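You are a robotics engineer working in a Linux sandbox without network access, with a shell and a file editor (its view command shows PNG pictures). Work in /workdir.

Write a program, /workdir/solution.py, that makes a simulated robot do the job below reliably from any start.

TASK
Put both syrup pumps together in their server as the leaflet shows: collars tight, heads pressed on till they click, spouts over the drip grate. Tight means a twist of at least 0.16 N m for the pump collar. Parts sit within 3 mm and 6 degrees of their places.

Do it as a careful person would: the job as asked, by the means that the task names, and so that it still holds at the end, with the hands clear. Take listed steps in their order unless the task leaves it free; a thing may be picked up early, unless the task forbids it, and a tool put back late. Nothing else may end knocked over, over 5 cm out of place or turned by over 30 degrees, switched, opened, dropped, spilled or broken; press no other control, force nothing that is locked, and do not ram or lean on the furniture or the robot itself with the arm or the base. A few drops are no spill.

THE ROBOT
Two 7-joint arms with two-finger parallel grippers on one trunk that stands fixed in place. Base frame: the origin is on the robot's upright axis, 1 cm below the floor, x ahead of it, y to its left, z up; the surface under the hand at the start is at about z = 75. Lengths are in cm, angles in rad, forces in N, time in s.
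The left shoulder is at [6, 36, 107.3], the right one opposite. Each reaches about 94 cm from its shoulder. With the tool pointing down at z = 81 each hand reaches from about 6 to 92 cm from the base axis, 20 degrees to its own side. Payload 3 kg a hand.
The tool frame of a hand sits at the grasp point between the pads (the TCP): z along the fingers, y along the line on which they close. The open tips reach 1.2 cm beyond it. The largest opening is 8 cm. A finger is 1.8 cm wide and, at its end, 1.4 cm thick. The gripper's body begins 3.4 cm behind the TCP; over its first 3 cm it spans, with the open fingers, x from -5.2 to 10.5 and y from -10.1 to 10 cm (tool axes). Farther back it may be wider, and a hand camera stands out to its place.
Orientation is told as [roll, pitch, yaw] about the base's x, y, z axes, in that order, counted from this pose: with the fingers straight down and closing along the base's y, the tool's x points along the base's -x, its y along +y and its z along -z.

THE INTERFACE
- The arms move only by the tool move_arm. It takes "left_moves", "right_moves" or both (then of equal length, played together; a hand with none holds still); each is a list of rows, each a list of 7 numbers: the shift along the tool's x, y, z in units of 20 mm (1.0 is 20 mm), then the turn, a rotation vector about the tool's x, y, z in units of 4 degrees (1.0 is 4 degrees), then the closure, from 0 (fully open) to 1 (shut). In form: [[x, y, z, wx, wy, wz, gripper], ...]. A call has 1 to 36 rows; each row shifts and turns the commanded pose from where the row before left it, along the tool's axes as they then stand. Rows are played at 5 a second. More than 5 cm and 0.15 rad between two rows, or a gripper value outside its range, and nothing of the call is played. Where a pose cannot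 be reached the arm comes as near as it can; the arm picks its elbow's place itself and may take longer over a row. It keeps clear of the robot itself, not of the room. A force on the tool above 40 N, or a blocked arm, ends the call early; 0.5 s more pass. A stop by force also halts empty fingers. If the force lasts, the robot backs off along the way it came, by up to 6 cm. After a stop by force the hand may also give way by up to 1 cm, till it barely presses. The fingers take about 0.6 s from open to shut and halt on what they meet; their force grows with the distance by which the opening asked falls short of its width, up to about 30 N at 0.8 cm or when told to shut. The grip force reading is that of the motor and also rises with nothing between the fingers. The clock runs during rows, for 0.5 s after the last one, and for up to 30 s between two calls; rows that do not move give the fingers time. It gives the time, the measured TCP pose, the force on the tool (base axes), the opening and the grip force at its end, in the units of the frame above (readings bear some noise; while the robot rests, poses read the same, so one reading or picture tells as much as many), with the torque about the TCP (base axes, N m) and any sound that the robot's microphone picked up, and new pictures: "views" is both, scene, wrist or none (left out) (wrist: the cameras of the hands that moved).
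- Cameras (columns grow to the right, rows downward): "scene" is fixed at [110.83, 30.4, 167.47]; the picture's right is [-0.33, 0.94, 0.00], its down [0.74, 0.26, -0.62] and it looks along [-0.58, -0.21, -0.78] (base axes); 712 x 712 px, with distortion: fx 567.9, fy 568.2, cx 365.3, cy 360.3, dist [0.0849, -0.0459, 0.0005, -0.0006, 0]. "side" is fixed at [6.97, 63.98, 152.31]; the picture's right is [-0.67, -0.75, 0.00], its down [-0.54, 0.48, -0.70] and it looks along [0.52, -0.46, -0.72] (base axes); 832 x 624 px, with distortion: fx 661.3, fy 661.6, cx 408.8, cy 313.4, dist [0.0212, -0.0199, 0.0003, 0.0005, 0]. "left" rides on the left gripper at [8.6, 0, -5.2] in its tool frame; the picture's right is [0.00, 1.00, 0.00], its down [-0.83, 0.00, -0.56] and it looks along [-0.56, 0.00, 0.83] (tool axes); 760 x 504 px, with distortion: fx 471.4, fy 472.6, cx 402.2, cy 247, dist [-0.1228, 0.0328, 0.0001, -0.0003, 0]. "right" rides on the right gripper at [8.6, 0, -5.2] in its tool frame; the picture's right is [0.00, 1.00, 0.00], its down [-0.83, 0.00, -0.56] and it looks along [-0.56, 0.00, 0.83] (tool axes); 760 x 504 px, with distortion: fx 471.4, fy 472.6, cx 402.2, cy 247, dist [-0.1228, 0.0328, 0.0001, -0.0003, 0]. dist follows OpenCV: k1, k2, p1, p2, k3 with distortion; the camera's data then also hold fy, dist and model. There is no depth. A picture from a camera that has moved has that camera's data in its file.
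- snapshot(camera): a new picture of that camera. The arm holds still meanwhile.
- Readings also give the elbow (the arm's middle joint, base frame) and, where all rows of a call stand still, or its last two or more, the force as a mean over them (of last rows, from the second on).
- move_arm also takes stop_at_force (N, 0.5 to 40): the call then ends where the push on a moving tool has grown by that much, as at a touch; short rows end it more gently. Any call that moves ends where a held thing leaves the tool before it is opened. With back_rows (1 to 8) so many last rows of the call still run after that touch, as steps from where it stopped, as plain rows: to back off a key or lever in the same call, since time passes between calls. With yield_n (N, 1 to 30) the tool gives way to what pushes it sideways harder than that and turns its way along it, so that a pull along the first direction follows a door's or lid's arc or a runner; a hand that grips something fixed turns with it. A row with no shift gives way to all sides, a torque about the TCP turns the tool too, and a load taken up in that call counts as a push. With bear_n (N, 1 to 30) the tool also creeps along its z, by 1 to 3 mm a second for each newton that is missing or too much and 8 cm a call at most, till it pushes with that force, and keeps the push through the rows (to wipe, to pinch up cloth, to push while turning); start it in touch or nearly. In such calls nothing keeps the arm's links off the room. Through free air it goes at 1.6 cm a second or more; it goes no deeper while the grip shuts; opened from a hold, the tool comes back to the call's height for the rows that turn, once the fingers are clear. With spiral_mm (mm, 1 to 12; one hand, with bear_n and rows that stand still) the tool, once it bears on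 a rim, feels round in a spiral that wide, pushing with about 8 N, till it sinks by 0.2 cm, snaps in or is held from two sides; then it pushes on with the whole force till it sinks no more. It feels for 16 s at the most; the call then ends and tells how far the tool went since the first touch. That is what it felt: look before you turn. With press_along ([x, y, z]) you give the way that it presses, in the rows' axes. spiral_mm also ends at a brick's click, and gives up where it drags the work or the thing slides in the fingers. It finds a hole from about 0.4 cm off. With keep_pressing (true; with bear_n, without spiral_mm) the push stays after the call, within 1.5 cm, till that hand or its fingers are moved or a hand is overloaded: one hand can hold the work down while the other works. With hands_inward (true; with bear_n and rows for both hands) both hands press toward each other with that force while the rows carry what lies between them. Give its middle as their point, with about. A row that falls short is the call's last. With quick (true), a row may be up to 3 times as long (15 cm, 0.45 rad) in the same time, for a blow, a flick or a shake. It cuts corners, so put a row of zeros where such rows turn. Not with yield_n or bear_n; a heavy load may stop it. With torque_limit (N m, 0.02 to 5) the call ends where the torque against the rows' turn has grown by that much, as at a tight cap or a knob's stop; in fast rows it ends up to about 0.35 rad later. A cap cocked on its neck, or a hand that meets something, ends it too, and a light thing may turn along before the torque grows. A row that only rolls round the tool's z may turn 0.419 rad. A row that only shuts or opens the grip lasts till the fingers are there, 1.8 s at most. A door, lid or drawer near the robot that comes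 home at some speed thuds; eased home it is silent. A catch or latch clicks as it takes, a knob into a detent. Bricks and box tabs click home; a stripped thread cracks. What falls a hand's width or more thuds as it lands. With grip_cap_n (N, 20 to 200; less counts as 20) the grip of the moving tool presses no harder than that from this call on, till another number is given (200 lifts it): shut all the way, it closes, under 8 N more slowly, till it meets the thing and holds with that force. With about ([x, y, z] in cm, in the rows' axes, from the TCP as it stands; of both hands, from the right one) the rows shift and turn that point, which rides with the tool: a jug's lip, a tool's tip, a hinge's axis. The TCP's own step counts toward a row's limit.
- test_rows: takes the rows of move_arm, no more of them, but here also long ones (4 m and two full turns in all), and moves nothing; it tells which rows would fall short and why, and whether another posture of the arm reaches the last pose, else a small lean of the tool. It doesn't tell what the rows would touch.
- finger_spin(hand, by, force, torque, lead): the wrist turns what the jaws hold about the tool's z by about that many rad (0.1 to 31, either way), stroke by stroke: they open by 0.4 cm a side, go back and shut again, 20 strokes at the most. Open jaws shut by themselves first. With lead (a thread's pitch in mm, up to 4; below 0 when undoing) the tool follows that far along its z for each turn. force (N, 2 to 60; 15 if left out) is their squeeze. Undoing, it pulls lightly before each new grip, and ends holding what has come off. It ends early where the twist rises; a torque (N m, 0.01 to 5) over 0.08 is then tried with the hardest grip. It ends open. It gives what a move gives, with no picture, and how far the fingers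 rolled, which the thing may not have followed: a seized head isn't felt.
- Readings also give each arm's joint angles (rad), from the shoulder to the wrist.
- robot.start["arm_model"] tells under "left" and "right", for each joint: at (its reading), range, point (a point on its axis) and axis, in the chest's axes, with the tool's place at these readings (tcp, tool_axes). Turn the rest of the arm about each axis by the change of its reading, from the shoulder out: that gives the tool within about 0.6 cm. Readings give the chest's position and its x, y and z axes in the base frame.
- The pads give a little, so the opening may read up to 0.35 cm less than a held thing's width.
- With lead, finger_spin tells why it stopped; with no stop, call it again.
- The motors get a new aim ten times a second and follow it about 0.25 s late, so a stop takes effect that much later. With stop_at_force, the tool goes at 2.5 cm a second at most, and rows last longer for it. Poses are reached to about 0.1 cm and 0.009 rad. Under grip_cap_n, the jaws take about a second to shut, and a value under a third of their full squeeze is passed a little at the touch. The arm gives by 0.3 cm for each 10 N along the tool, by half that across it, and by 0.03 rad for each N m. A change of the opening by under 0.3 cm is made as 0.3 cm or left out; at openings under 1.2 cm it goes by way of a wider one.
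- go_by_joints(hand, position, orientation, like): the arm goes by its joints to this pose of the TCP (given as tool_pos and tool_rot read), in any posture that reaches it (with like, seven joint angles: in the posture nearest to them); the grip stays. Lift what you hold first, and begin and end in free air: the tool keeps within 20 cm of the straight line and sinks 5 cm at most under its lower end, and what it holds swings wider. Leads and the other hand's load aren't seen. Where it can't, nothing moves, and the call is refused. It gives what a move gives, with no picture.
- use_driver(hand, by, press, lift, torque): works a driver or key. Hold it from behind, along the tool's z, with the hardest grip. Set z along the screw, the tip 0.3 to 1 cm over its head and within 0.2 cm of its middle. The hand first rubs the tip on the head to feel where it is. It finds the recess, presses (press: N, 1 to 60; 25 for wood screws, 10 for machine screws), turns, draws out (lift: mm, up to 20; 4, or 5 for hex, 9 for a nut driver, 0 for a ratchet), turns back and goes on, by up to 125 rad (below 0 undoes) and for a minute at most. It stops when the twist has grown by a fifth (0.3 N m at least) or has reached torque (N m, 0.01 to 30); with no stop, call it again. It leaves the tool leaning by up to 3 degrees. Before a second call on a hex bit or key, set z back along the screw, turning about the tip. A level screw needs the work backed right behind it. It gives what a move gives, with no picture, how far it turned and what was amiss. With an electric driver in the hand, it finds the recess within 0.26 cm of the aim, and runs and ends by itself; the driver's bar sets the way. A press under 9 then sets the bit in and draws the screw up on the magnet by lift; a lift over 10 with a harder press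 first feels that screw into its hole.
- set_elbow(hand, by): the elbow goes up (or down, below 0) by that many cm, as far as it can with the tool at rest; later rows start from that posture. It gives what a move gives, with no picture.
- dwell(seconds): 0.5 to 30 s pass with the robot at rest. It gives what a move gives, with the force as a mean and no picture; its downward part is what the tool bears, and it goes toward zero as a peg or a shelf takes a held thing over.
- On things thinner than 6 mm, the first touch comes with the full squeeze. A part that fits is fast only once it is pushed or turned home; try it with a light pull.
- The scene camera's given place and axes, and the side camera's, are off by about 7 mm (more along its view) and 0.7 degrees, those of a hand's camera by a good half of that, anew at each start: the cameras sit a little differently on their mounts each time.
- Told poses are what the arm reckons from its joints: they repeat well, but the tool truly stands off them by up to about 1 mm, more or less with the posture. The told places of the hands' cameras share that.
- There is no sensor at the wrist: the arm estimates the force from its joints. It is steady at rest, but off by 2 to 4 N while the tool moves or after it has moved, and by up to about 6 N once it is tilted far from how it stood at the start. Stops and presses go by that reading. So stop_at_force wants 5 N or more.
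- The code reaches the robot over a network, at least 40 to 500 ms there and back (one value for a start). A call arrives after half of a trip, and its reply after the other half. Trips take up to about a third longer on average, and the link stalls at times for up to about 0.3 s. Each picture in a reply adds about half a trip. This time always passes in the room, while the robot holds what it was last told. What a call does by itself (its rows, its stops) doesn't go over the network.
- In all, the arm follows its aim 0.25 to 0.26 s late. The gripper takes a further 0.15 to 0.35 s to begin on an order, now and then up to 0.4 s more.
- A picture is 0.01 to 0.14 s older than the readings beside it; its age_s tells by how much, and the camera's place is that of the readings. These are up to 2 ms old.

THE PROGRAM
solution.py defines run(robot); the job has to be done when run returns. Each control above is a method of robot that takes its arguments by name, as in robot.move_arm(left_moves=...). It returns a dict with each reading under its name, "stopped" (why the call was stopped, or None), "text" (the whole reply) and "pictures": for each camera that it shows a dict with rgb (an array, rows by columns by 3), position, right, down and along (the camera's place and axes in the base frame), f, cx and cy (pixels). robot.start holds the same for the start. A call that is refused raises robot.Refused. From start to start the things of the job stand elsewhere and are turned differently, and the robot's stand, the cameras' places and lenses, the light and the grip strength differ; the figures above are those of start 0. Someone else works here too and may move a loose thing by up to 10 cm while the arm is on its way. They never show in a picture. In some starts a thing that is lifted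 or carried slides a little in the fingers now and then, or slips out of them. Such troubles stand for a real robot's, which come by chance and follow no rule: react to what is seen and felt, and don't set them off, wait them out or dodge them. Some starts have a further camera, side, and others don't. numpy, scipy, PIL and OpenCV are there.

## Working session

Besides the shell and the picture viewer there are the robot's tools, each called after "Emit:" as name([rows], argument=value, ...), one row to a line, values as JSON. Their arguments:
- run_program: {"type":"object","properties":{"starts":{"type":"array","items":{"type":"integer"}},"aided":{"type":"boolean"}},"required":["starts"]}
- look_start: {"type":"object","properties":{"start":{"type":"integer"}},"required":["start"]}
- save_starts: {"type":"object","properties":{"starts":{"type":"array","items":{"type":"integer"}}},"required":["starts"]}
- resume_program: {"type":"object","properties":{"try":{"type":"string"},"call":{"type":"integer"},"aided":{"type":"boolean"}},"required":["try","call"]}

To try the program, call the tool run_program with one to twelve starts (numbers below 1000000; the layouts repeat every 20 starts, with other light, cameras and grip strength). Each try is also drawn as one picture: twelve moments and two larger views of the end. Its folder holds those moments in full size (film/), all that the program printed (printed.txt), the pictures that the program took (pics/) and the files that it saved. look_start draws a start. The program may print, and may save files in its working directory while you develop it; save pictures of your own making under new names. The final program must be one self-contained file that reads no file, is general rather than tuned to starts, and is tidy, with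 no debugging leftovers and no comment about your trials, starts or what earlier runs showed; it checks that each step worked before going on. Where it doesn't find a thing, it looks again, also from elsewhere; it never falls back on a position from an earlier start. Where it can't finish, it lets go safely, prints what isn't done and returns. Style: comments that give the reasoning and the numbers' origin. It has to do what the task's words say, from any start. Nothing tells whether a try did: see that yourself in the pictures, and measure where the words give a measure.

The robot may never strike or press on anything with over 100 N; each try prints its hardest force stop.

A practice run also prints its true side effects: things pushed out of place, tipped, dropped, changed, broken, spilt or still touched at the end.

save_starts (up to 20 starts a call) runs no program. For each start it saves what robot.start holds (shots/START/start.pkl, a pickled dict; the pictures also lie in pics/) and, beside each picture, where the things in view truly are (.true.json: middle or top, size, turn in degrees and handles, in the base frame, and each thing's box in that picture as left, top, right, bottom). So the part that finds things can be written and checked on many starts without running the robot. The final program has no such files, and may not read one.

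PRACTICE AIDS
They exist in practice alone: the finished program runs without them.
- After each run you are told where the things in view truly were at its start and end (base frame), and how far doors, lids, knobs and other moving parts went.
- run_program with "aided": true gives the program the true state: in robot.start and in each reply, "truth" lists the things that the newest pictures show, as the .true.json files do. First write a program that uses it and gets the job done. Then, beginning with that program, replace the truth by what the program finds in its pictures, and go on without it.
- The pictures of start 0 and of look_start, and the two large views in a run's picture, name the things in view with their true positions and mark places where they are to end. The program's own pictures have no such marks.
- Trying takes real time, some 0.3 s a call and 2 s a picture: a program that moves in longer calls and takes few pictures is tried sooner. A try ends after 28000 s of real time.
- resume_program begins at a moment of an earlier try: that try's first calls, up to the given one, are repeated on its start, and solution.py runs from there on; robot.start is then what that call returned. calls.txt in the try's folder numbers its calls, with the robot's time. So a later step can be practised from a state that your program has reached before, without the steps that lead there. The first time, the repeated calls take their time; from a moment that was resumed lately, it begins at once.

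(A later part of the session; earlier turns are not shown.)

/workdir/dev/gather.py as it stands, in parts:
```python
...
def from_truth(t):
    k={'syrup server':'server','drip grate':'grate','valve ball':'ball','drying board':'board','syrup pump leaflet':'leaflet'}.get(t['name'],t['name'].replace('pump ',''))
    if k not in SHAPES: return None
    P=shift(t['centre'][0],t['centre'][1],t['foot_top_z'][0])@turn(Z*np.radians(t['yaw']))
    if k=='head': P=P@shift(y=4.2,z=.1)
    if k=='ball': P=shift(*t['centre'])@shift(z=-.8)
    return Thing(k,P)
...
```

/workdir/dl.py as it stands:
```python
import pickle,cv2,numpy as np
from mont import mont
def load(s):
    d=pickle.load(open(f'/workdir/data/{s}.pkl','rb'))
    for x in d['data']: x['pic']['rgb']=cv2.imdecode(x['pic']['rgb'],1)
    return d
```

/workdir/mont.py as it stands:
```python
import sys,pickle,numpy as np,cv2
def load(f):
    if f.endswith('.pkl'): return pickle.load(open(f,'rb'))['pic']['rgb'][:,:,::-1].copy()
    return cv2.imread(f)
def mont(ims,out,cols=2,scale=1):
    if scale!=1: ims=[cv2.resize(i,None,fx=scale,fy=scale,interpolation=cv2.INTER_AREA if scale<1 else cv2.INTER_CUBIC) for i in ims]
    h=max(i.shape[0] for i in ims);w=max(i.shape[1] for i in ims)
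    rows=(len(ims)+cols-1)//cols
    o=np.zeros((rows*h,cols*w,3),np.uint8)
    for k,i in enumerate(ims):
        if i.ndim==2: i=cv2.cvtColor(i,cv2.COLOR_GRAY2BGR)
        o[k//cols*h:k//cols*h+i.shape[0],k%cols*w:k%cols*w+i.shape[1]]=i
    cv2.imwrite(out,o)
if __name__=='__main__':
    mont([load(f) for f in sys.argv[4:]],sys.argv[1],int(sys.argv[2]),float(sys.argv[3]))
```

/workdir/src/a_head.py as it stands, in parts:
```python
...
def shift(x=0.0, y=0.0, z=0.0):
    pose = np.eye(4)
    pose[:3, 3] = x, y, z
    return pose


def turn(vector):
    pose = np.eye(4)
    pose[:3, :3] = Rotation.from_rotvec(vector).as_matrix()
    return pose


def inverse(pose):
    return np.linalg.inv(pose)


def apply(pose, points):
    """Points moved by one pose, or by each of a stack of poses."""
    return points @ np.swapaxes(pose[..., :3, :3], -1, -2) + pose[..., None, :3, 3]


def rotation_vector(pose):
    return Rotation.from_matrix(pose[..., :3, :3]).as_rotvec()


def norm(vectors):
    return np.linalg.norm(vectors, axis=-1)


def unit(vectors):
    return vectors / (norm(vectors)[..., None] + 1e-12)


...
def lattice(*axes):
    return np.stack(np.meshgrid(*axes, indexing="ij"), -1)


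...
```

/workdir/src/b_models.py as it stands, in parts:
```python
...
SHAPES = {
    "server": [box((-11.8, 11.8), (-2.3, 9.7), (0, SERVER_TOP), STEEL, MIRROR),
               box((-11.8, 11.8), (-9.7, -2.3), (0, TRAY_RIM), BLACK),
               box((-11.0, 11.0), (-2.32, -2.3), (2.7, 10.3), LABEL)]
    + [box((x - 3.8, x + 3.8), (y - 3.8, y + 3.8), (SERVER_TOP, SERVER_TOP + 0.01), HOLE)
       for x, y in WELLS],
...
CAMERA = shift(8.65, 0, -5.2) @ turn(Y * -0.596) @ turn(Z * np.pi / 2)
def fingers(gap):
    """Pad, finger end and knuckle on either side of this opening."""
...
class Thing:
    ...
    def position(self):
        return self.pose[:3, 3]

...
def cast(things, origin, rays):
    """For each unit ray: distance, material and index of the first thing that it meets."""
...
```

View /workdir/v/a.png

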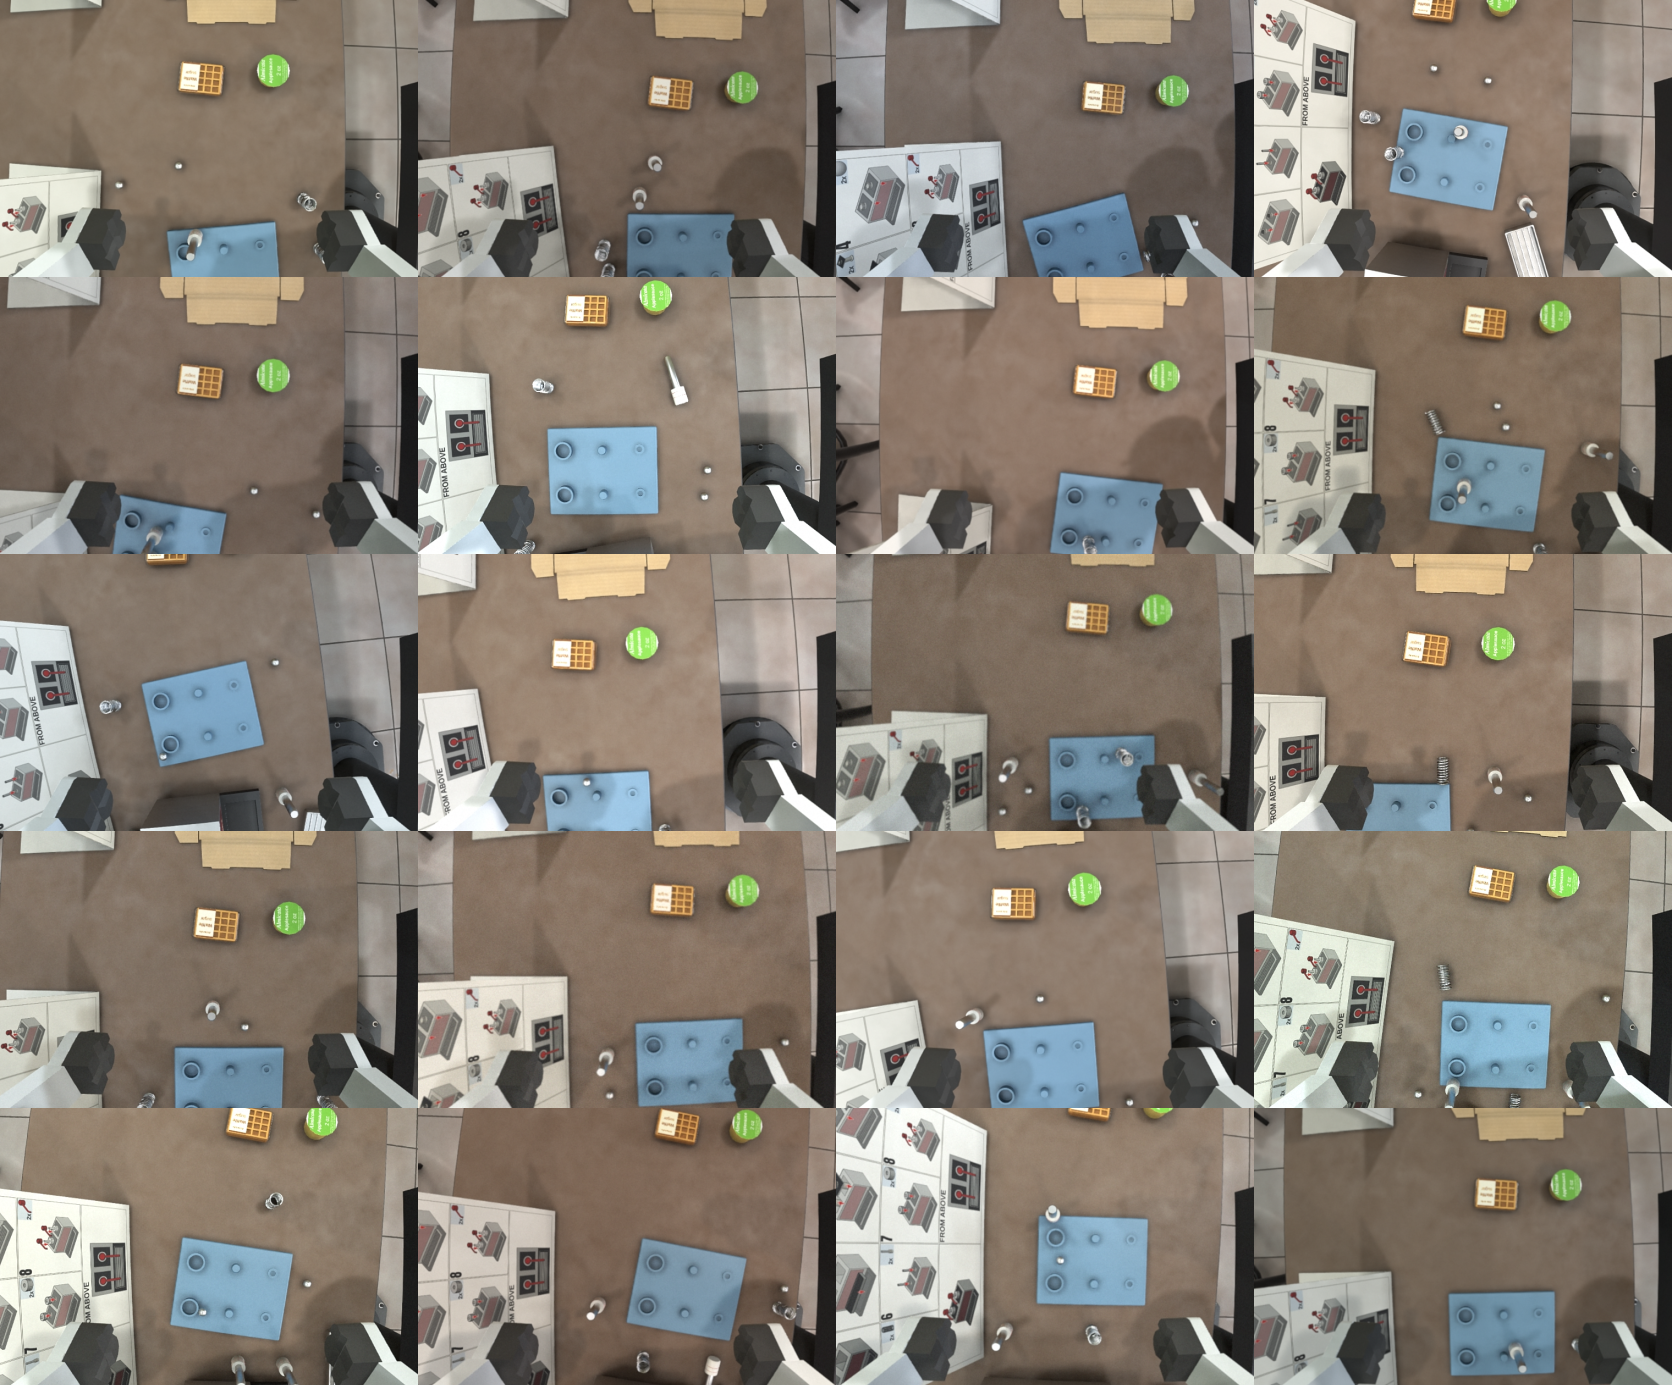

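```bash
cd /workdir && cat > src/c_vision.py <<'E'


# ------------------------------------------------------------------ pictures

class Camera:
    """A hand's camera: its lens, how it truly sits on its mount, and how it sees the table."""

    def __init__(self, picture, tool):
        self.focal = np.array([picture["f"], picture.get("fy", picture["f"])])
        self.centre = np.array([picture["cx"], picture["cy"]])
        self.distortion = np.array(picture.get("dist", np.zeros(5)), float)
        self.size = np.array(picture["rgb"].shape[1::-1])
        self.mount = inverse(tool) @ told_pose(picture)
        self.error = np.eye(4)
        self.table_colour = np.zeros(4, np.float32)

    def bend(self, x, y):
        k1, k2, p1, p2, k3 = self.distortion
        square = x * x + y * y
        gain = 1 + square * (k1 + square * (k2 + square * k3))
        return np.stack([x * gain + 2 * p1 * x * y + p2 * (square + 2 * x * x),
                         y * gain + 2 * p2 * x * y + p1 * (square + 2 * y * y)], -1)

    def pixels(self, points):
        depth = np.maximum(points[..., 2], 0.5)
        return self.bend(points[..., 0] / depth, points[..., 1] / depth) * self.focal + self.centre

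    def rays(self, pixels):
        bent = flat = (pixels - self.centre) / self.focal
        for _ in range(6):
            flat = flat + bent - self.bend(*flat.T)
        return unit(np.c_[flat, np.ones(len(flat))])


def told_pose(picture):
    axes = np.transpose([picture["right"], picture["down"], picture["along"]])
    return shift(*picture["position"]) @ turn(rotation_vector(axes))


class View:
    """One picture with the pose of the camera and of the fingers in it."""

    def __init__(self, picture, camera, gap):
        self.rgb, self.camera, self.told = picture["rgb"], camera, told_pose(picture)
        self.tool = self.told @ inverse(camera.mount)
        self.fingers = Thing("fingers", self.tool, fingers(gap))

    @property
    def pose(self):
        return self.told @ self.camera.error

    @property
    def eye(self):
        return self.pose[:3, 3]

    def pixels(self, points):
        return self.camera.pixels(apply(inverse(self.pose), points))

    def rays(self, pixels):
        return self.camera.rays(pixels) @ self.pose[:3, :3].T

    def shows(self, pixels, border=2):
        return ((pixels > border) & (pixels < self.camera.size - 1 - border)).all(-1)

    @cached_property
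    def raw_colours(self):
        rgb = self.rgb.astype(np.float32) + 8
        red, green, blue = cv2.split(np.log(cv2.GaussianBlur(rgb, None, 1.2)))
        light = np.log(cv2.GaussianBlur(rgb.mean(-1), None, 0.7))
        detail = abs(light - cv2.GaussianBlur(light, None, 2.0))
        return cv2.merge([light, red - blue, red - green, cv2.GaussianBlur(detail, None, 2.0)])
E
cat > lib.py <<'E'
import glob
exec(''.join(open(f).read() for f in sorted(glob.glob('/workdir/src/*.py'))))
from dl import *
np.set_printoptions(precision=2,suppress=True,linewidth=200)
NAMES='TABLE WHITE BLACK STEEL MIRROR HOLE SHADE RED LABEL BLUE COIL PAPER PAD FINGER'.split()
def kind_of(t):
    return {'syrup server':'server','drip grate':'grate','valve ball':'ball','drying board':'board','syrup pump leaflet':'leaflet','wrapped waffle':'waffle','applesauce cup':'cup'}.get(t['name'],t['name'].replace('pump ',''))
def from_truth(t):
    k=kind_of(t)
    if k not in SHAPES: return None
    P=shift(t['centre'][0],t['centre'][1],t['foot_top_z'][0])@turn(Z*np.radians(t['yaw']))
    if k=='head': P=P@shift(y=4.2,z=.1)
    if k=='ball': P=shift(*t['centre'])@shift(z=-.8)
    x=Thing(k,P); x.t=t; x.lying=k!='ball' and t['tilt']>30
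    return x
def views_of(d):
    cams={}; V=[]
    for x in d['data']:
        if x['hand'] not in cams: cams[x['hand']]=Camera(x['pic'],x['tool'])
        v=View(x['pic'],cams[x['hand']],x['gap']); v.x=x; v.hand=x['hand']; v.tag=x['tag']; V.append(v)
    return cams,V
E
cat > t1.py <<'E'
from lib import *
import collections
S=collections.defaultdict(list)
for s in range(20):
    d=load(s); cams,V=views_of(d); things=[x for x in map(from_truth,d['truth']) if x and not x.lying]
    table=[t.position[2] for t in things if t.kind=='server'][0]
    px=lattice(np.arange(0,504,3),np.arange(0,760,3))[...,::-1]; sh=px.shape[:2]; px=px.reshape(-1,2)
    for h,c in cams.items():
        pts=lattice(np.arange(35,70.),np.arange(-50,50.),[table]).reshape(-1,3); A=[]
        for v in V:
            if v.hand==h and v.tag=='survey':
                p=v.pixels(pts); p=p[v.shows(p)].astype(int); A.append(v.raw_colours[p[:,1],p[:,0]])
        c.table_colour=np.median(np.vstack(A),0)
        print(s,h,c.table_colour,np.array([np.median(a[:,0]) for a in A if len(a)>100]),np.mean([(inverse(v.x['tool'])@v.told)[:3,3] for v in V if v.hand==h],0),np.mean([rotation_vector(inverse(CAMERA)@inverse(v.x['tool'])@v.told) for v in V if v.hand==h],0)*1000)
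        c.table_colour[3]=0
    if s in(4,7,15): continue
    for v in V[::2]:
        r=v.rays(px); dep,m,o=cast(things+[v.fingers],v.eye,r)
        g=v.eye+r*((table-v.eye[2])/r[:,2])[:,None]; on=(g[:,0]>36)&(g[:,0]<68)&(abs(g[:,1])<40)
        key=(m+20*(o+1)).reshape(sh).astype(np.float32); k=np.ones((5,5),np.uint8); ok=(cv2.erode(key,k)==cv2.dilate(key,k)).ravel()&((o>=0)|on)
        f=v.raw_colours[px[:,1],px[:,0]]-v.camera.table_colour
        for q in np.unique(key.ravel()[ok]).astype(int):
            a=f[ok&(key.ravel()==q)]; kind=([None]+things+[v.fingers])[q//20]
            S[NAMES[q%20],kind.kind if kind else '',v.tag=='survey' if q%20==COIL else 0].append(a[np.random.permutation(len(a))[:100]])
        del v.raw_colours
for k in sorted(S):
    a=np.vstack(S[k]); print(k,len(a),*[np.percentile(a[:,i],[3,15,50,85,97]) for i in range(4)])
E
time python3 t1.py
```

```text
0 left [4.76 0.26 0.13 0.01] [4.79 4.86 4.82 4.75 4.71 4.7 ] [ 8.67  0.08 -5.2 ] [-0.89  0.17 -0.51]
0 right [4.78 0.26 0.11 0.  ] [4.72 4.84 4.74 4.78 4.73 4.79] [ 8.67 -0.01 -5.22] [-1.07  0.52 -0.09]
1 left [4.87 0.21 0.1  0.01] [4.83 4.89 4.86 4.81 4.86 4.97 4.9 ] [ 8.68  0.08 -5.19] [-0.88 -0.61  0.79]
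1 right [4.69 0.25 0.13 0.01] [4.67 4.67 4.64 4.66 4.8  4.69 4.71] [ 8.69 -0.   -5.22] [-1.07 -0.07  1.07]
2 left [4.62 0.08 0.05 0.01] [4.65 4.61 4.6  4.61 4.66 4.61] [ 8.68  0.09 -5.2 ] [-2.5  -0.33  0.64]
2 right [4.69 0.15 0.09 0.01] [4.6  4.73 4.8  4.69 4.72 4.69] [ 8.68  0.   -5.21] [-0.12 -1.45 -0.14]
3 left [4.87 0.23 0.11 0.01] [4.92 4.93 4.85 4.85 4.82 4.85 4.88] [ 8.67  0.08 -5.21] [-1.   -0.03 -0.9 ]
3 right [4.78 0.23 0.13 0.01] [4.84 4.88 4.7  4.78 4.72 4.79 4.8 ] [ 8.67 -0.01 -5.22] [-0.18  0.34 -0.97]
4 left [4.89 0.21 0.11 0.  ] [4.84 4.9  4.92 4.88 4.94 4.92 4.89] [ 8.67  0.09 -5.2 ] [-1.13  0.65 -0.69]
4 right [4.73 0.23 0.13 0.01] [4.76 4.75 4.74 4.71 4.69 4.79 4.75] [ 8.68 -0.   -5.21] [-1.46  0.42 -0.38]
5 left [4.77 0.22 0.11 0.  ] [4.86 4.73 4.74 4.75 4.76 4.63 4.82] [ 8.68  0.08 -5.2 ] [-1.12  0.32 -0.63]
5 right [4.89 0.17 0.07 0.01] [4.88 4.96 4.94 4.73 4.88 4.88 4.89] [ 8.69 -0.01 -5.21] [-0.98  0.62 -0.44]
6 left [4.85 0.14 0.08 0.01] [4.89 4.83 4.85 4.72 4.86 4.87 4.9 ] [ 8.68  0.08 -5.2 ] [-1.28 -1.17  0.75]
6 right [4.78 0.28 0.16 0.  ] [4.72 4.88 4.72 4.8  4.78 4.85 4.86] [ 8.68  0.   -5.21] [-0.52 -1.35  0.49]
7 left [4.68 0.33 0.16 0.01] [4.58 4.75 4.71 4.7  4.7  4.63 4.81] [ 8.67  0.09 -5.2 ] [-1.48  0.88 -1.43]
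7 right [4.72 0.3  0.14 0.01] [4.73 4.75 4.65 4.67 4.75 4.73 4.72] [ 8.68 -0.   -5.22] [-1.33  0.5  -1.65]
8 left [4.83 0.26 0.13 0.01] [4.71 4.82 4.87 4.84 4.88 4.78 4.93] [ 8.67  0.09 -5.2 ] [-1.03 -0.31  0.22]
8 right [4.8  0.14 0.07 0.01] [4.76 4.82 4.77 4.73 4.81 4.98 4.81] [ 8.68 -0.01 -5.21] [-1.43 -0.09  0.04]
9 left [5.01 0.2  0.1  0.01] [5.11 5.   4.93 5.08 5.02 5.02 4.79] [ 8.67  0.08 -5.2 ] [-1.52 -0.03  0.28]
9 right [4.92 0.24 0.12 0.01] [4.84 4.99 4.95 4.94 4.98 4.9  4.9 ] [ 8.69 -0.01 -5.22] [-1.29 -0.19  0.03]
10 left [4.9  0.27 0.13 0.  ] [4.95 4.92 4.91 4.8  4.88 4.94 4.89] [ 8.68  0.08 -5.2 ] [-1.37  0.46 -0.09]
10 right [4.72 0.24 0.12 0.01] [4.76 4.75 4.73 4.65 4.69 4.66 4.72] [ 8.68 -0.01 -5.21] [-1.7  -0.18 -0.09]
11 left [4.77 0.34 0.18 0.  ] [4.76 4.73 4.79 4.78 4.81 4.84 4.69] [ 8.67  0.08 -5.2 ] [-1.11 -0.06 -0.39]
11 right [4.9  0.29 0.14 0.01] [4.93 4.87 4.91 4.86 4.93 4.92 4.91] [ 8.68 -0.01 -5.21] [-1.    0.11 -0.59]
12 left [4.84 0.19 0.09 0.01] [4.89 4.9  4.86 4.73 4.84 4.84 4.79] [ 8.67  0.08 -5.19] [-1.06  0.86 -0.56]
12 right [4.75 0.22 0.11 0.01] [4.7  4.76 4.78 4.81 4.77 4.73 4.75] [ 8.73 -0.   -5.18] [-1.57  0.09 -0.67]
13 left [4.72 0.19 0.09 0.01] [4.75 4.66 4.72 4.58 4.71 4.78 4.81] [ 8.67  0.08 -5.2 ] [-1.41  0.13 -1.25]
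13 right [4.75 0.27 0.14 0.01] [4.73 4.81 4.73 4.71 4.75 4.72 4.77] [ 8.68 -0.01 -5.2 ] [-0.46  0.76 -0.82]
14 left [4.87 0.18 0.1  0.01] [4.89 4.87 4.92 4.79 4.86 4.91 4.87] [ 8.67  0.09 -5.2 ] [-0.17 -0.12  0.45]
14 right [4.88 0.21 0.11 0.  ] [4.83 4.89 4.83 4.86 4.93 4.84 4.89] [ 8.68 -0.01 -5.21] [-0.41  0.42  0.32]
15 left [4.84 0.19 0.08 0.01] [4.83 4.85 4.83 4.84 4.91 4.92 4.81] [ 8.67  0.08 -5.2 ] [-1.27  0.18 -0.74]
15 right [4.86 0.2  0.08 0.01] [4.81 4.92 4.84 4.76 4.88 4.86 4.93] [ 8.68 -0.   -5.22] [-0.87 -0.06 -1.04]
16 left [4.74 0.35 0.17 0.01] [4.76 4.82 4.72 4.65 4.69 4.89 4.82] [ 8.67  0.08 -5.2 ] [-1.04  0.3  -0.16]
16 right [4.74 0.24 0.11 0.01] [4.72 4.88 4.68 4.57 4.67 4.75 4.81] [ 8.68  0.   -5.21] [-1.04  0.28 -0.03]
17 left [4.58 0.29 0.16 0.01] [4.61 4.58 4.55 4.52 4.59 4.46 4.63] [ 8.67  0.08 -5.21] [-1.03 -1.18  0.95]
17 right [4.68 0.31 0.17 0.01] [4.6  4.72 4.64 4.59 4.75 4.67 4.75] [ 8.69 -0.   -5.22] [-0.95 -0.68  1.05]
18 left [4.77 0.25 0.12 0.01] [4.74 4.83 4.69 4.73 4.88 4.61 4.76] [ 8.67  0.09 -5.19] [-0.84  0.02 -0.24]
18 right [4.73 0.23 0.11 0.01] [4.59 4.83 4.68 4.65 4.72 4.72 4.8 ] [ 8.69 -0.01 -5.2 ] [-1.38  0.36 -0.14]
19 left [4.86 0.16 0.07 0.01] [4.84 4.82 4.96 4.7  4.95 4.88 4.82] [ 8.67  0.08 -5.19] [-1.08 -1.04  0.02]
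19 right [4.64 0.24 0.11 0.  ] [4.63 4.7  4.63 4.62 4.62 4.71 4.65] [ 8.69 -0.01 -5.22] [-0.68  0.78  0.52]
('BLACK', 'barrel', 0) 20792 [-0.71 -0.39 -0.25 -0.09  0.06] [-0.28 -0.27 -0.25 -0.22 -0.16] [-0.16 -0.15 -0.14 -0.12 -0.09] [0.   0.   0.01 0.03 0.13]
('BLACK', 'server', 0) 20654 [-1.44 -1.07 -0.59 -0.28 -0.1 ] [-0.28 -0.26 -0.23 -0.18 -0.05] [-0.15 -0.14 -0.12 -0.08 -0.02] [0.   0.01 0.02 0.08 0.18]
('BLUE', 'board', 0) 20480 [-0.43  0.09  0.28  0.38  0.46] [-0.7  -0.65 -0.61 -0.57 -0.52] [-0.41 -0.38 -0.36 -0.33 -0.3 ] [0.   0.   0.   0.04 0.11]
('COIL', 'ball', False) 4605 [-0.5  -0.2   0.31  0.67  0.8 ] [-0.41 -0.27 -0.22 -0.07  0.03] [-0.23 -0.14 -0.12 -0.05  0.01] [0.01 0.02 0.05 0.08 0.1 ]
('COIL', 'ball', True) 15 [-0.16  0.04  0.34  0.68  0.82] [-0.4  -0.33 -0.24 -0.15 -0.02] [-0.22 -0.19 -0.12 -0.1  -0.02] [0.06 0.1  0.11 0.13 0.17]
('COIL', 'spring', False) 9807 [-0.66 -0.27  0.08  0.44  0.66] [-0.41 -0.29 -0.22 -0.15 -0.05] [-0.22 -0.15 -0.12 -0.09 -0.03] [0.03 0.06 0.12 0.19 0.26]
('COIL', 'spring', True) 1622 [-0.83 -0.22  0.14  0.41  0.61] [-0.37 -0.3  -0.24 -0.18 -0.07] [-0.2  -0.16 -0.13 -0.1  -0.04] [0.03 0.05 0.08 0.14 0.23]
('FINGER', 'fingers', 0) 36900 [-0.94 -0.12  0.41  0.64  0.74] [-0.33 -0.28 -0.23 -0.13  0.07] [-0.17 -0.16 -0.14 -0.08  0.03] [0.   0.   0.01 0.06 0.15]
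('HOLE', 'collar', 0) 2392 [-2.5  -2.09 -1.2  -0.41  0.56] [-0.41 -0.3  -0.18  0.05  0.16] [-0.21 -0.16 -0.1   0.02  0.07] [0.01 0.02 0.05 0.15 0.3 ]
('HOLE', 'server', 0) 14102 [-1.05 -0.77 -0.5  -0.09  0.26] [-0.32 -0.3  -0.27 -0.24 -0.22] [-0.18 -0.17 -0.16 -0.15 -0.13] [0.   0.01 0.01 0.03 0.09]
('LABEL', 'server', 0) 8215 [-0.84 -0.71 -0.51  0.05  0.47] [-0.12  0.11  0.46  0.58  0.66] [-0.05  0.12  0.64  0.8   0.86] [0.   0.01 0.05 0.18 0.24]
('MIRROR', 'collar', 0) 7415 [-0.8  -0.61 -0.45 -0.3  -0.03] [-0.12 -0.03  0.05  0.1   0.13] [-0.06 -0.01  0.02  0.04  0.06] [0.01 0.01 0.02 0.04 0.1 ]
('MIRROR', 'grate', 0) 4498 [-0.86 -0.63 -0.41 -0.11  0.54] [-0.28 -0.17 -0.04  0.04  0.08] [-0.14 -0.1  -0.03  0.02  0.04] [0.   0.01 0.01 0.03 0.06]
('MIRROR', 'plunger', 0) 7273 [-0.6  -0.36 -0.14  0.12  0.56] [-0.59 -0.34 -0.18 -0.04  0.06] [-0.33 -0.17 -0.1  -0.02  0.02] [0.   0.01 0.02 0.04 0.09]
('MIRROR', 'server', 0) 17503 [-0.76 -0.54 -0.37 -0.2   0.03] [-0.33 -0.22 -0.07 -0.    0.05] [-0.17 -0.11 -0.04 -0.01  0.02] [0.   0.   0.01 0.02 0.08]
('PAD', 'fingers', 0) 36900 [-0.97 -0.77 -0.51  0.04  0.57] [-0.31 -0.26 -0.21 -0.14  0.02] [-0.16 -0.15 -0.12 -0.09  0.01] [0.   0.01 0.02 0.06 0.14]
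('PAPER', 'leaflet', 0) 21284 [-0.69 -0.05  0.44  0.6   0.7 ] [-0.24 -0.22 -0.19 -0.15 -0.02] [-0.14 -0.13 -0.12 -0.1   0.07] [0.   0.   0.01 0.08 0.15]
('RED', 'head', 0) 18509 [-0.88 -0.67  0.01  0.21  0.34] [0.27 0.48 0.71 1.04 1.14] [0.34 0.58 0.8  1.06 1.12] [0.   0.   0.02 0.06 0.09]
('SHADE', 'barrel', 0) 5082 [-0.63 -0.34 -0.1   0.09  0.45] [-0.21 -0.19 -0.18 -0.15 -0.14] [-0.14 -0.13 -0.12 -0.11 -0.1 ] [0.   0.01 0.01 0.03 0.1 ]
('STEEL', 'collar', 0) 10398 [-0.21  0.32  0.63  0.8   0.91] [-0.3  -0.27 -0.23 -0.18 -0.13] [-0.16 -0.15 -0.13 -0.1  -0.07] [0.   0.   0.   0.04 0.14]
('STEEL', 'grate', 0) 18378 [-0.41 -0.05  0.34  0.6   0.71] [-0.29 -0.27 -0.24 -0.21 -0.17] [-0.16 -0.15 -0.14 -0.12 -0.09] [0.01 0.03 0.06 0.13 0.19]
('STEEL', 'plunger', 0) 1548 [-0.24 -0.05  0.39  0.76  0.83] [-0.29 -0.27 -0.23 -0.14  0.01] [-0.16 -0.15 -0.13 -0.09  0.  ] [0.   0.   0.01 0.06 0.11]
('STEEL', 'server', 0) 15276 [0.03 0.46 0.66 0.77 0.84] [-0.28 -0.26 -0.23 -0.19 -0.14] [-0.16 -0.15 -0.13 -0.11 -0.07] [0.   0.   0.   0.02 0.1 ]
('TABLE', '', 0) 36240 [-0.53 -0.23 -0.04  0.07  0.16] [-0.05 -0.01  0.02  0.06  0.09] [-0.03 -0.    0.01  0.03  0.04] [0.   0.   0.01 0.01 0.02]
('WHITE', 'barrel', 0) 18787 [-0.04  0.23  0.48  0.68  0.77] [-0.26 -0.24 -0.2  -0.15 -0.11] [-0.14 -0.13 -0.12 -0.1  -0.08] [0.   0.   0.02 0.06 0.1 ]
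('WHITE', 'plunger', 0) 8276 [-0.48 -0.15  0.17  0.43  0.59] [-0.28 -0.22 -0.16 -0.06  0.03] [-0.15 -0.13 -0.09 -0.02  0.04] [0.01 0.01 0.02 0.04 0.07]
real	0m24.988s
user	0m24.764s
sys	0m0.380s
```

```bash
cd /workdir && cat > t2.py <<'E'
from lib import *
for s in (1,5,11,12,13,14,15,16,17,18,19):
    d=load(s); cams,V=views_of(d)
    e=np.array([norm((inverse(v.x['tool'])@v.told)[:3,3]-[8.68,.085*(v.hand=='left'),-5.205]) for v in V])
    print(s,np.sort(e)[-5:],np.argsort(e)[-2:], [ (t['name'],t['size'],t['yaw'],t['tilt'],t['foot_top_z']) for t in d['truth'] if kind_of(t) in('cup','waffle') or (t['tilt']>20 and kind_of(t)!='ball')])
d=load(4); print([t for t in d['truth'] if kind_of(t) in('cup','waffle')])
d=load(13)
mont([x['pic']['rgb'][...,::-1] for x in d['data'][:14]]+[d['data'][i]['pic']['rgb'][...,::-1] for i in (32,36)],'v/a.png',4,.58)
E
python3 t2.py
```

```text
Traceback (most recent call last):
  File "/workdir/t2.py", line 5, in <module>
    print(s,np.sort(e)[-5:],np.argsort(e)[-2:], [ (t['name'],t['size'],t['yaw'],t['tilt'],t['foot_top_z']) for t in d['truth'] if kind_of(t) in('cup','waffle') or (t['tilt']>20 and kind_of(t)!='ball')])
                                                                                                                                                                    ~^^^^^^^^
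KeyError: 'tilt'
```

View /workdir/v/a.png

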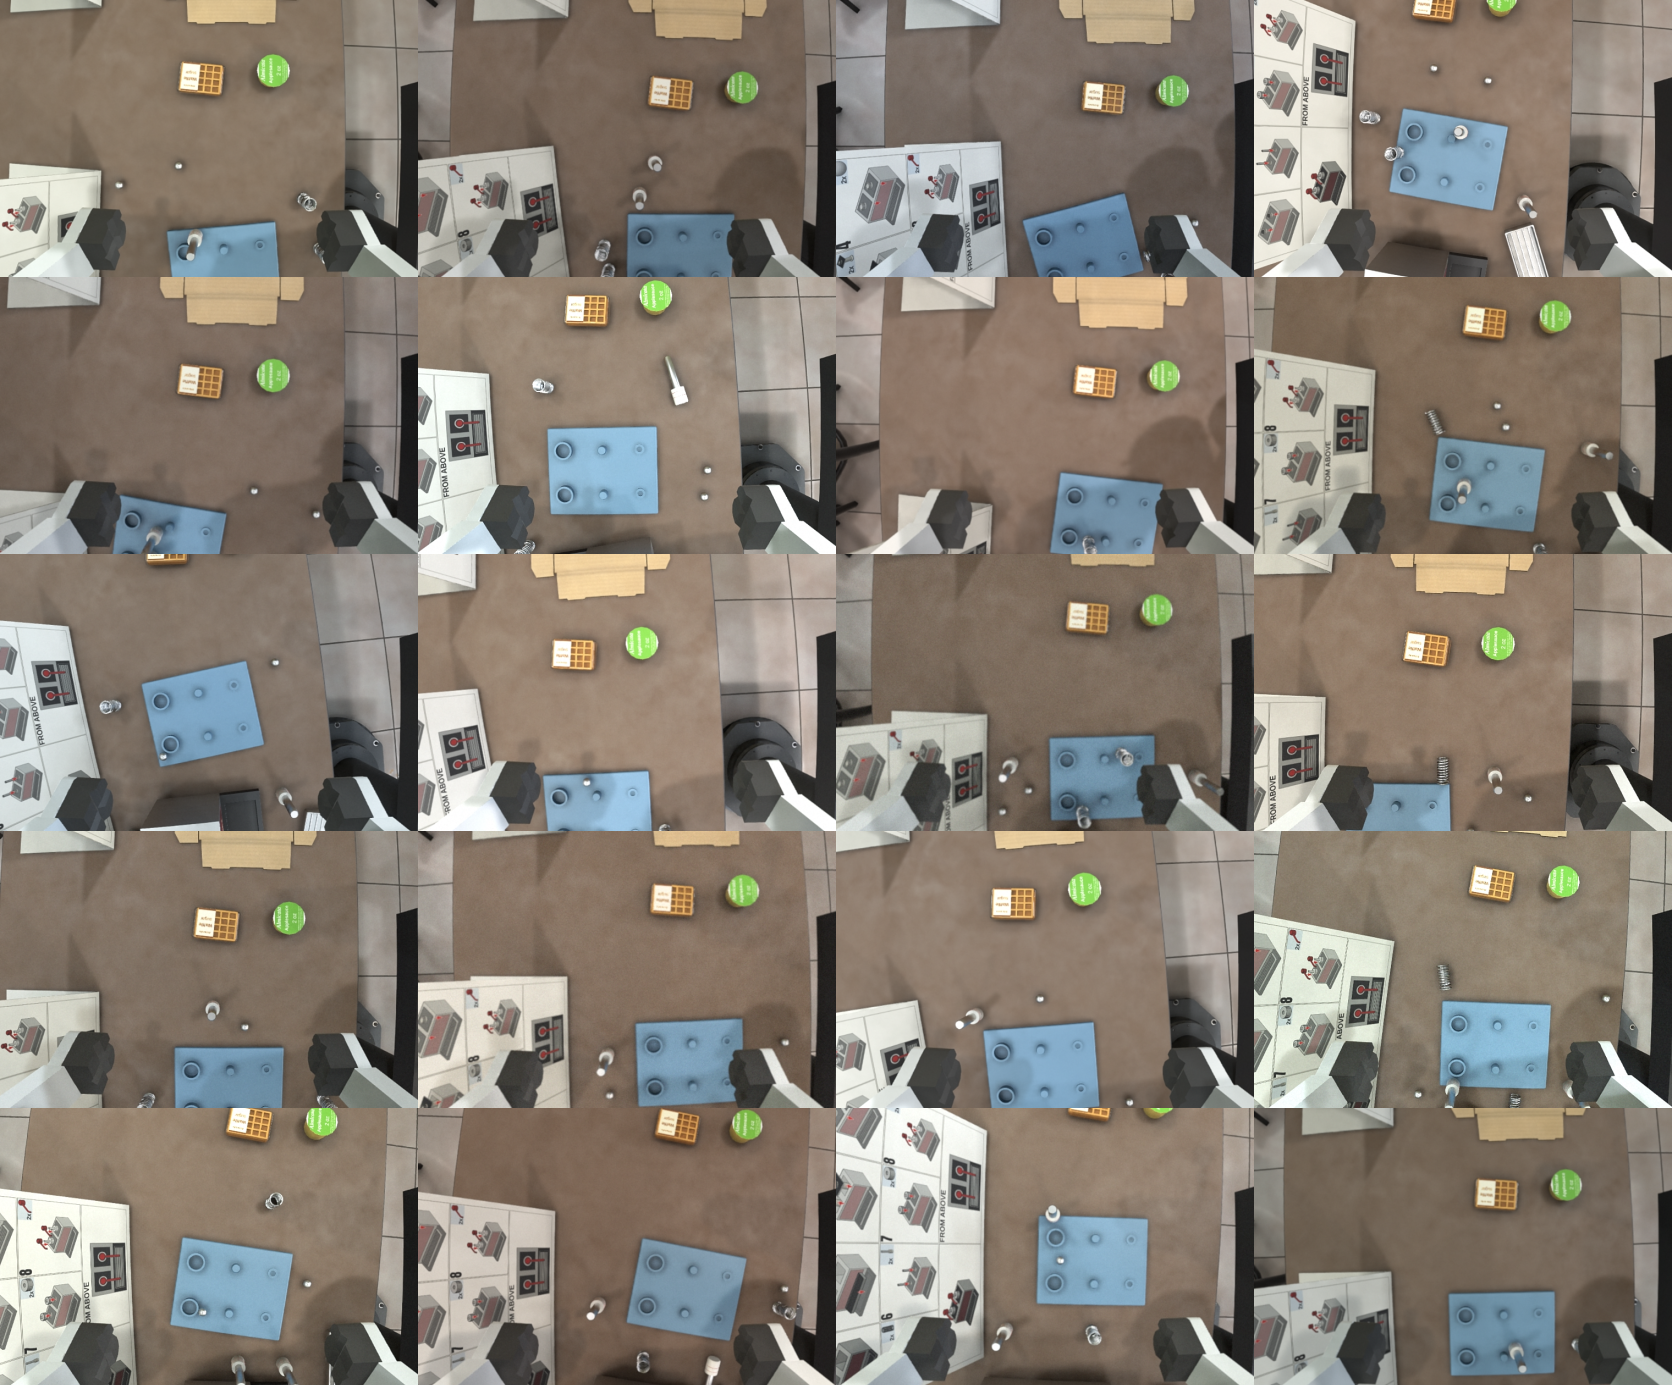

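```bash
cd /workdir && sed -i "s/(t\['tilt'\]>20/(t.get('tilt',0)>20/" t2.py && python3 t2.py
```

```text
1 [0.06 0.07 0.07 0.07 0.09] [30  6] [('applesauce cup', [5.6, 5.3, 3.4], -91.0, 0, [74.4, 77.8]), ('wrapped waffle', [8.2, 5.5, 2.2], -7.0, 0, [74.4, 76.6])]
5 [0.05 0.05 0.05 0.06 0.06] [42 11] [('applesauce cup', [5.6, 5.3, 3.4], -87.0, 0, [74.5, 77.9]), ('wrapped waffle', [8.2, 5.5, 2.2], -3.0, 0, [74.5, 76.7]), ('pump plunger', [2.4, 2.4, 8.8], -172.0, 95, [73.6, 77.5])]
11 [0.05 0.05 0.05 0.06 0.06] [31  3] [('applesauce cup', [5.6, 5.3, 3.4], -92.0, 0, [74.9, 78.3]), ('wrapped waffle', [8.2, 5.5, 2.2], -8.0, 0, [74.9, 77.1]), ('pump spring', [2.3, 2.2, 4.5], 180.0, 90, [74.5, 77.6])]
12 [0.07 0.07 0.08 0.08 0.09] [43 34] [('applesauce cup', [5.6, 5.3, 3.4], -90.0, 0, [74.9, 78.3]), ('wrapped waffle', [8.2, 5.5, 2.2], -6.0, 0, [74.9, 77.1])]
13 [0.04 0.04 0.05 0.08 0.15] [43 38] [('wrapped waffle', [8.2, 5.5, 2.2], -4.0, 0, [74.6, 76.8]), ('applesauce cup', [5.6, 5.3, 3.4], -88.0, 0, [74.6, 78.0])]
14 [0.04 0.04 0.05 0.05 0.05] [ 0 10] [('applesauce cup', [5.6, 5.3, 3.4], -85.0, 0, [74.8, 78.2]), ('wrapped waffle', [8.2, 5.5, 2.2], -1.0, 0, [74.8, 77.0])]
15 [0.05 0.05 0.06 0.06 0.07] [ 7 19] [('applesauce cup', [5.6, 5.3, 3.4], -94.0, 0, [74.7, 78.1]), ('wrapped waffle', [8.2, 5.5, 2.2], -10.0, 0, [74.7, 76.9]), ('pump spring', [2.3, 2.2, 4.5], 175.0, 90, [74.7, 76.8]), ('pump spring', [2.3, 2.2, 4.5], -172.0, 90, [74.3, 77.2])]
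16 [0.04 0.04 0.05 0.05 0.06] [42  5] [('wrapped waffle', [8.2, 5.5, 2.2], -11.0, 0, [74.7, 76.9]), ('applesauce cup', [5.6, 5.3, 3.4], -95.0, 0, [74.7, 78.1])]
17 [0.04 0.05 0.05 0.05 0.06] [10  3] [('wrapped waffle', [8.2, 5.5, 2.2], -11.0, 0, [73.6, 75.8]), ('applesauce cup', [5.6, 5.3, 3.4], -95.0, 0, [73.6, 77.0]), ('pump plunger', [2.4, 2.4, 8.8], -10.0, 95, [72.9, 76.4])]
18 [0.05 0.05 0.07 0.07 0.09] [30 34] [('wrapped waffle', [8.2, 5.5, 2.2], -10.0, 0, [74.4, 76.6]), ('applesauce cup', [5.6, 5.3, 3.4], -94.0, 0, [74.4, 77.8])]
19 [0.05 0.05 0.05 0.06 0.06] [19 38] [('applesauce cup', [5.6, 5.3, 3.4], -88.0, 0, [73.2, 76.6]), ('wrapped waffle', [8.2, 5.5, 2.2], -4.0, 0, [73.2, 75.4])]
[{'name': 'applesauce cup', 'centre': [47.1, -43.4, 76.3], 'size': [5.6, 5.3, 3.4], 'yaw': -90.0, 'tilt': 0, 'foot_top_z': [74.6, 78.0]}, {'name': 'wrapped waffle', 'centre': [59.6, -42.5, 75.7], 'size': [8.2, 5.5, 2.2], 'yaw': -6.0, 'tilt': 0, 'foot_top_z': [74.6, 76.8]}]
```

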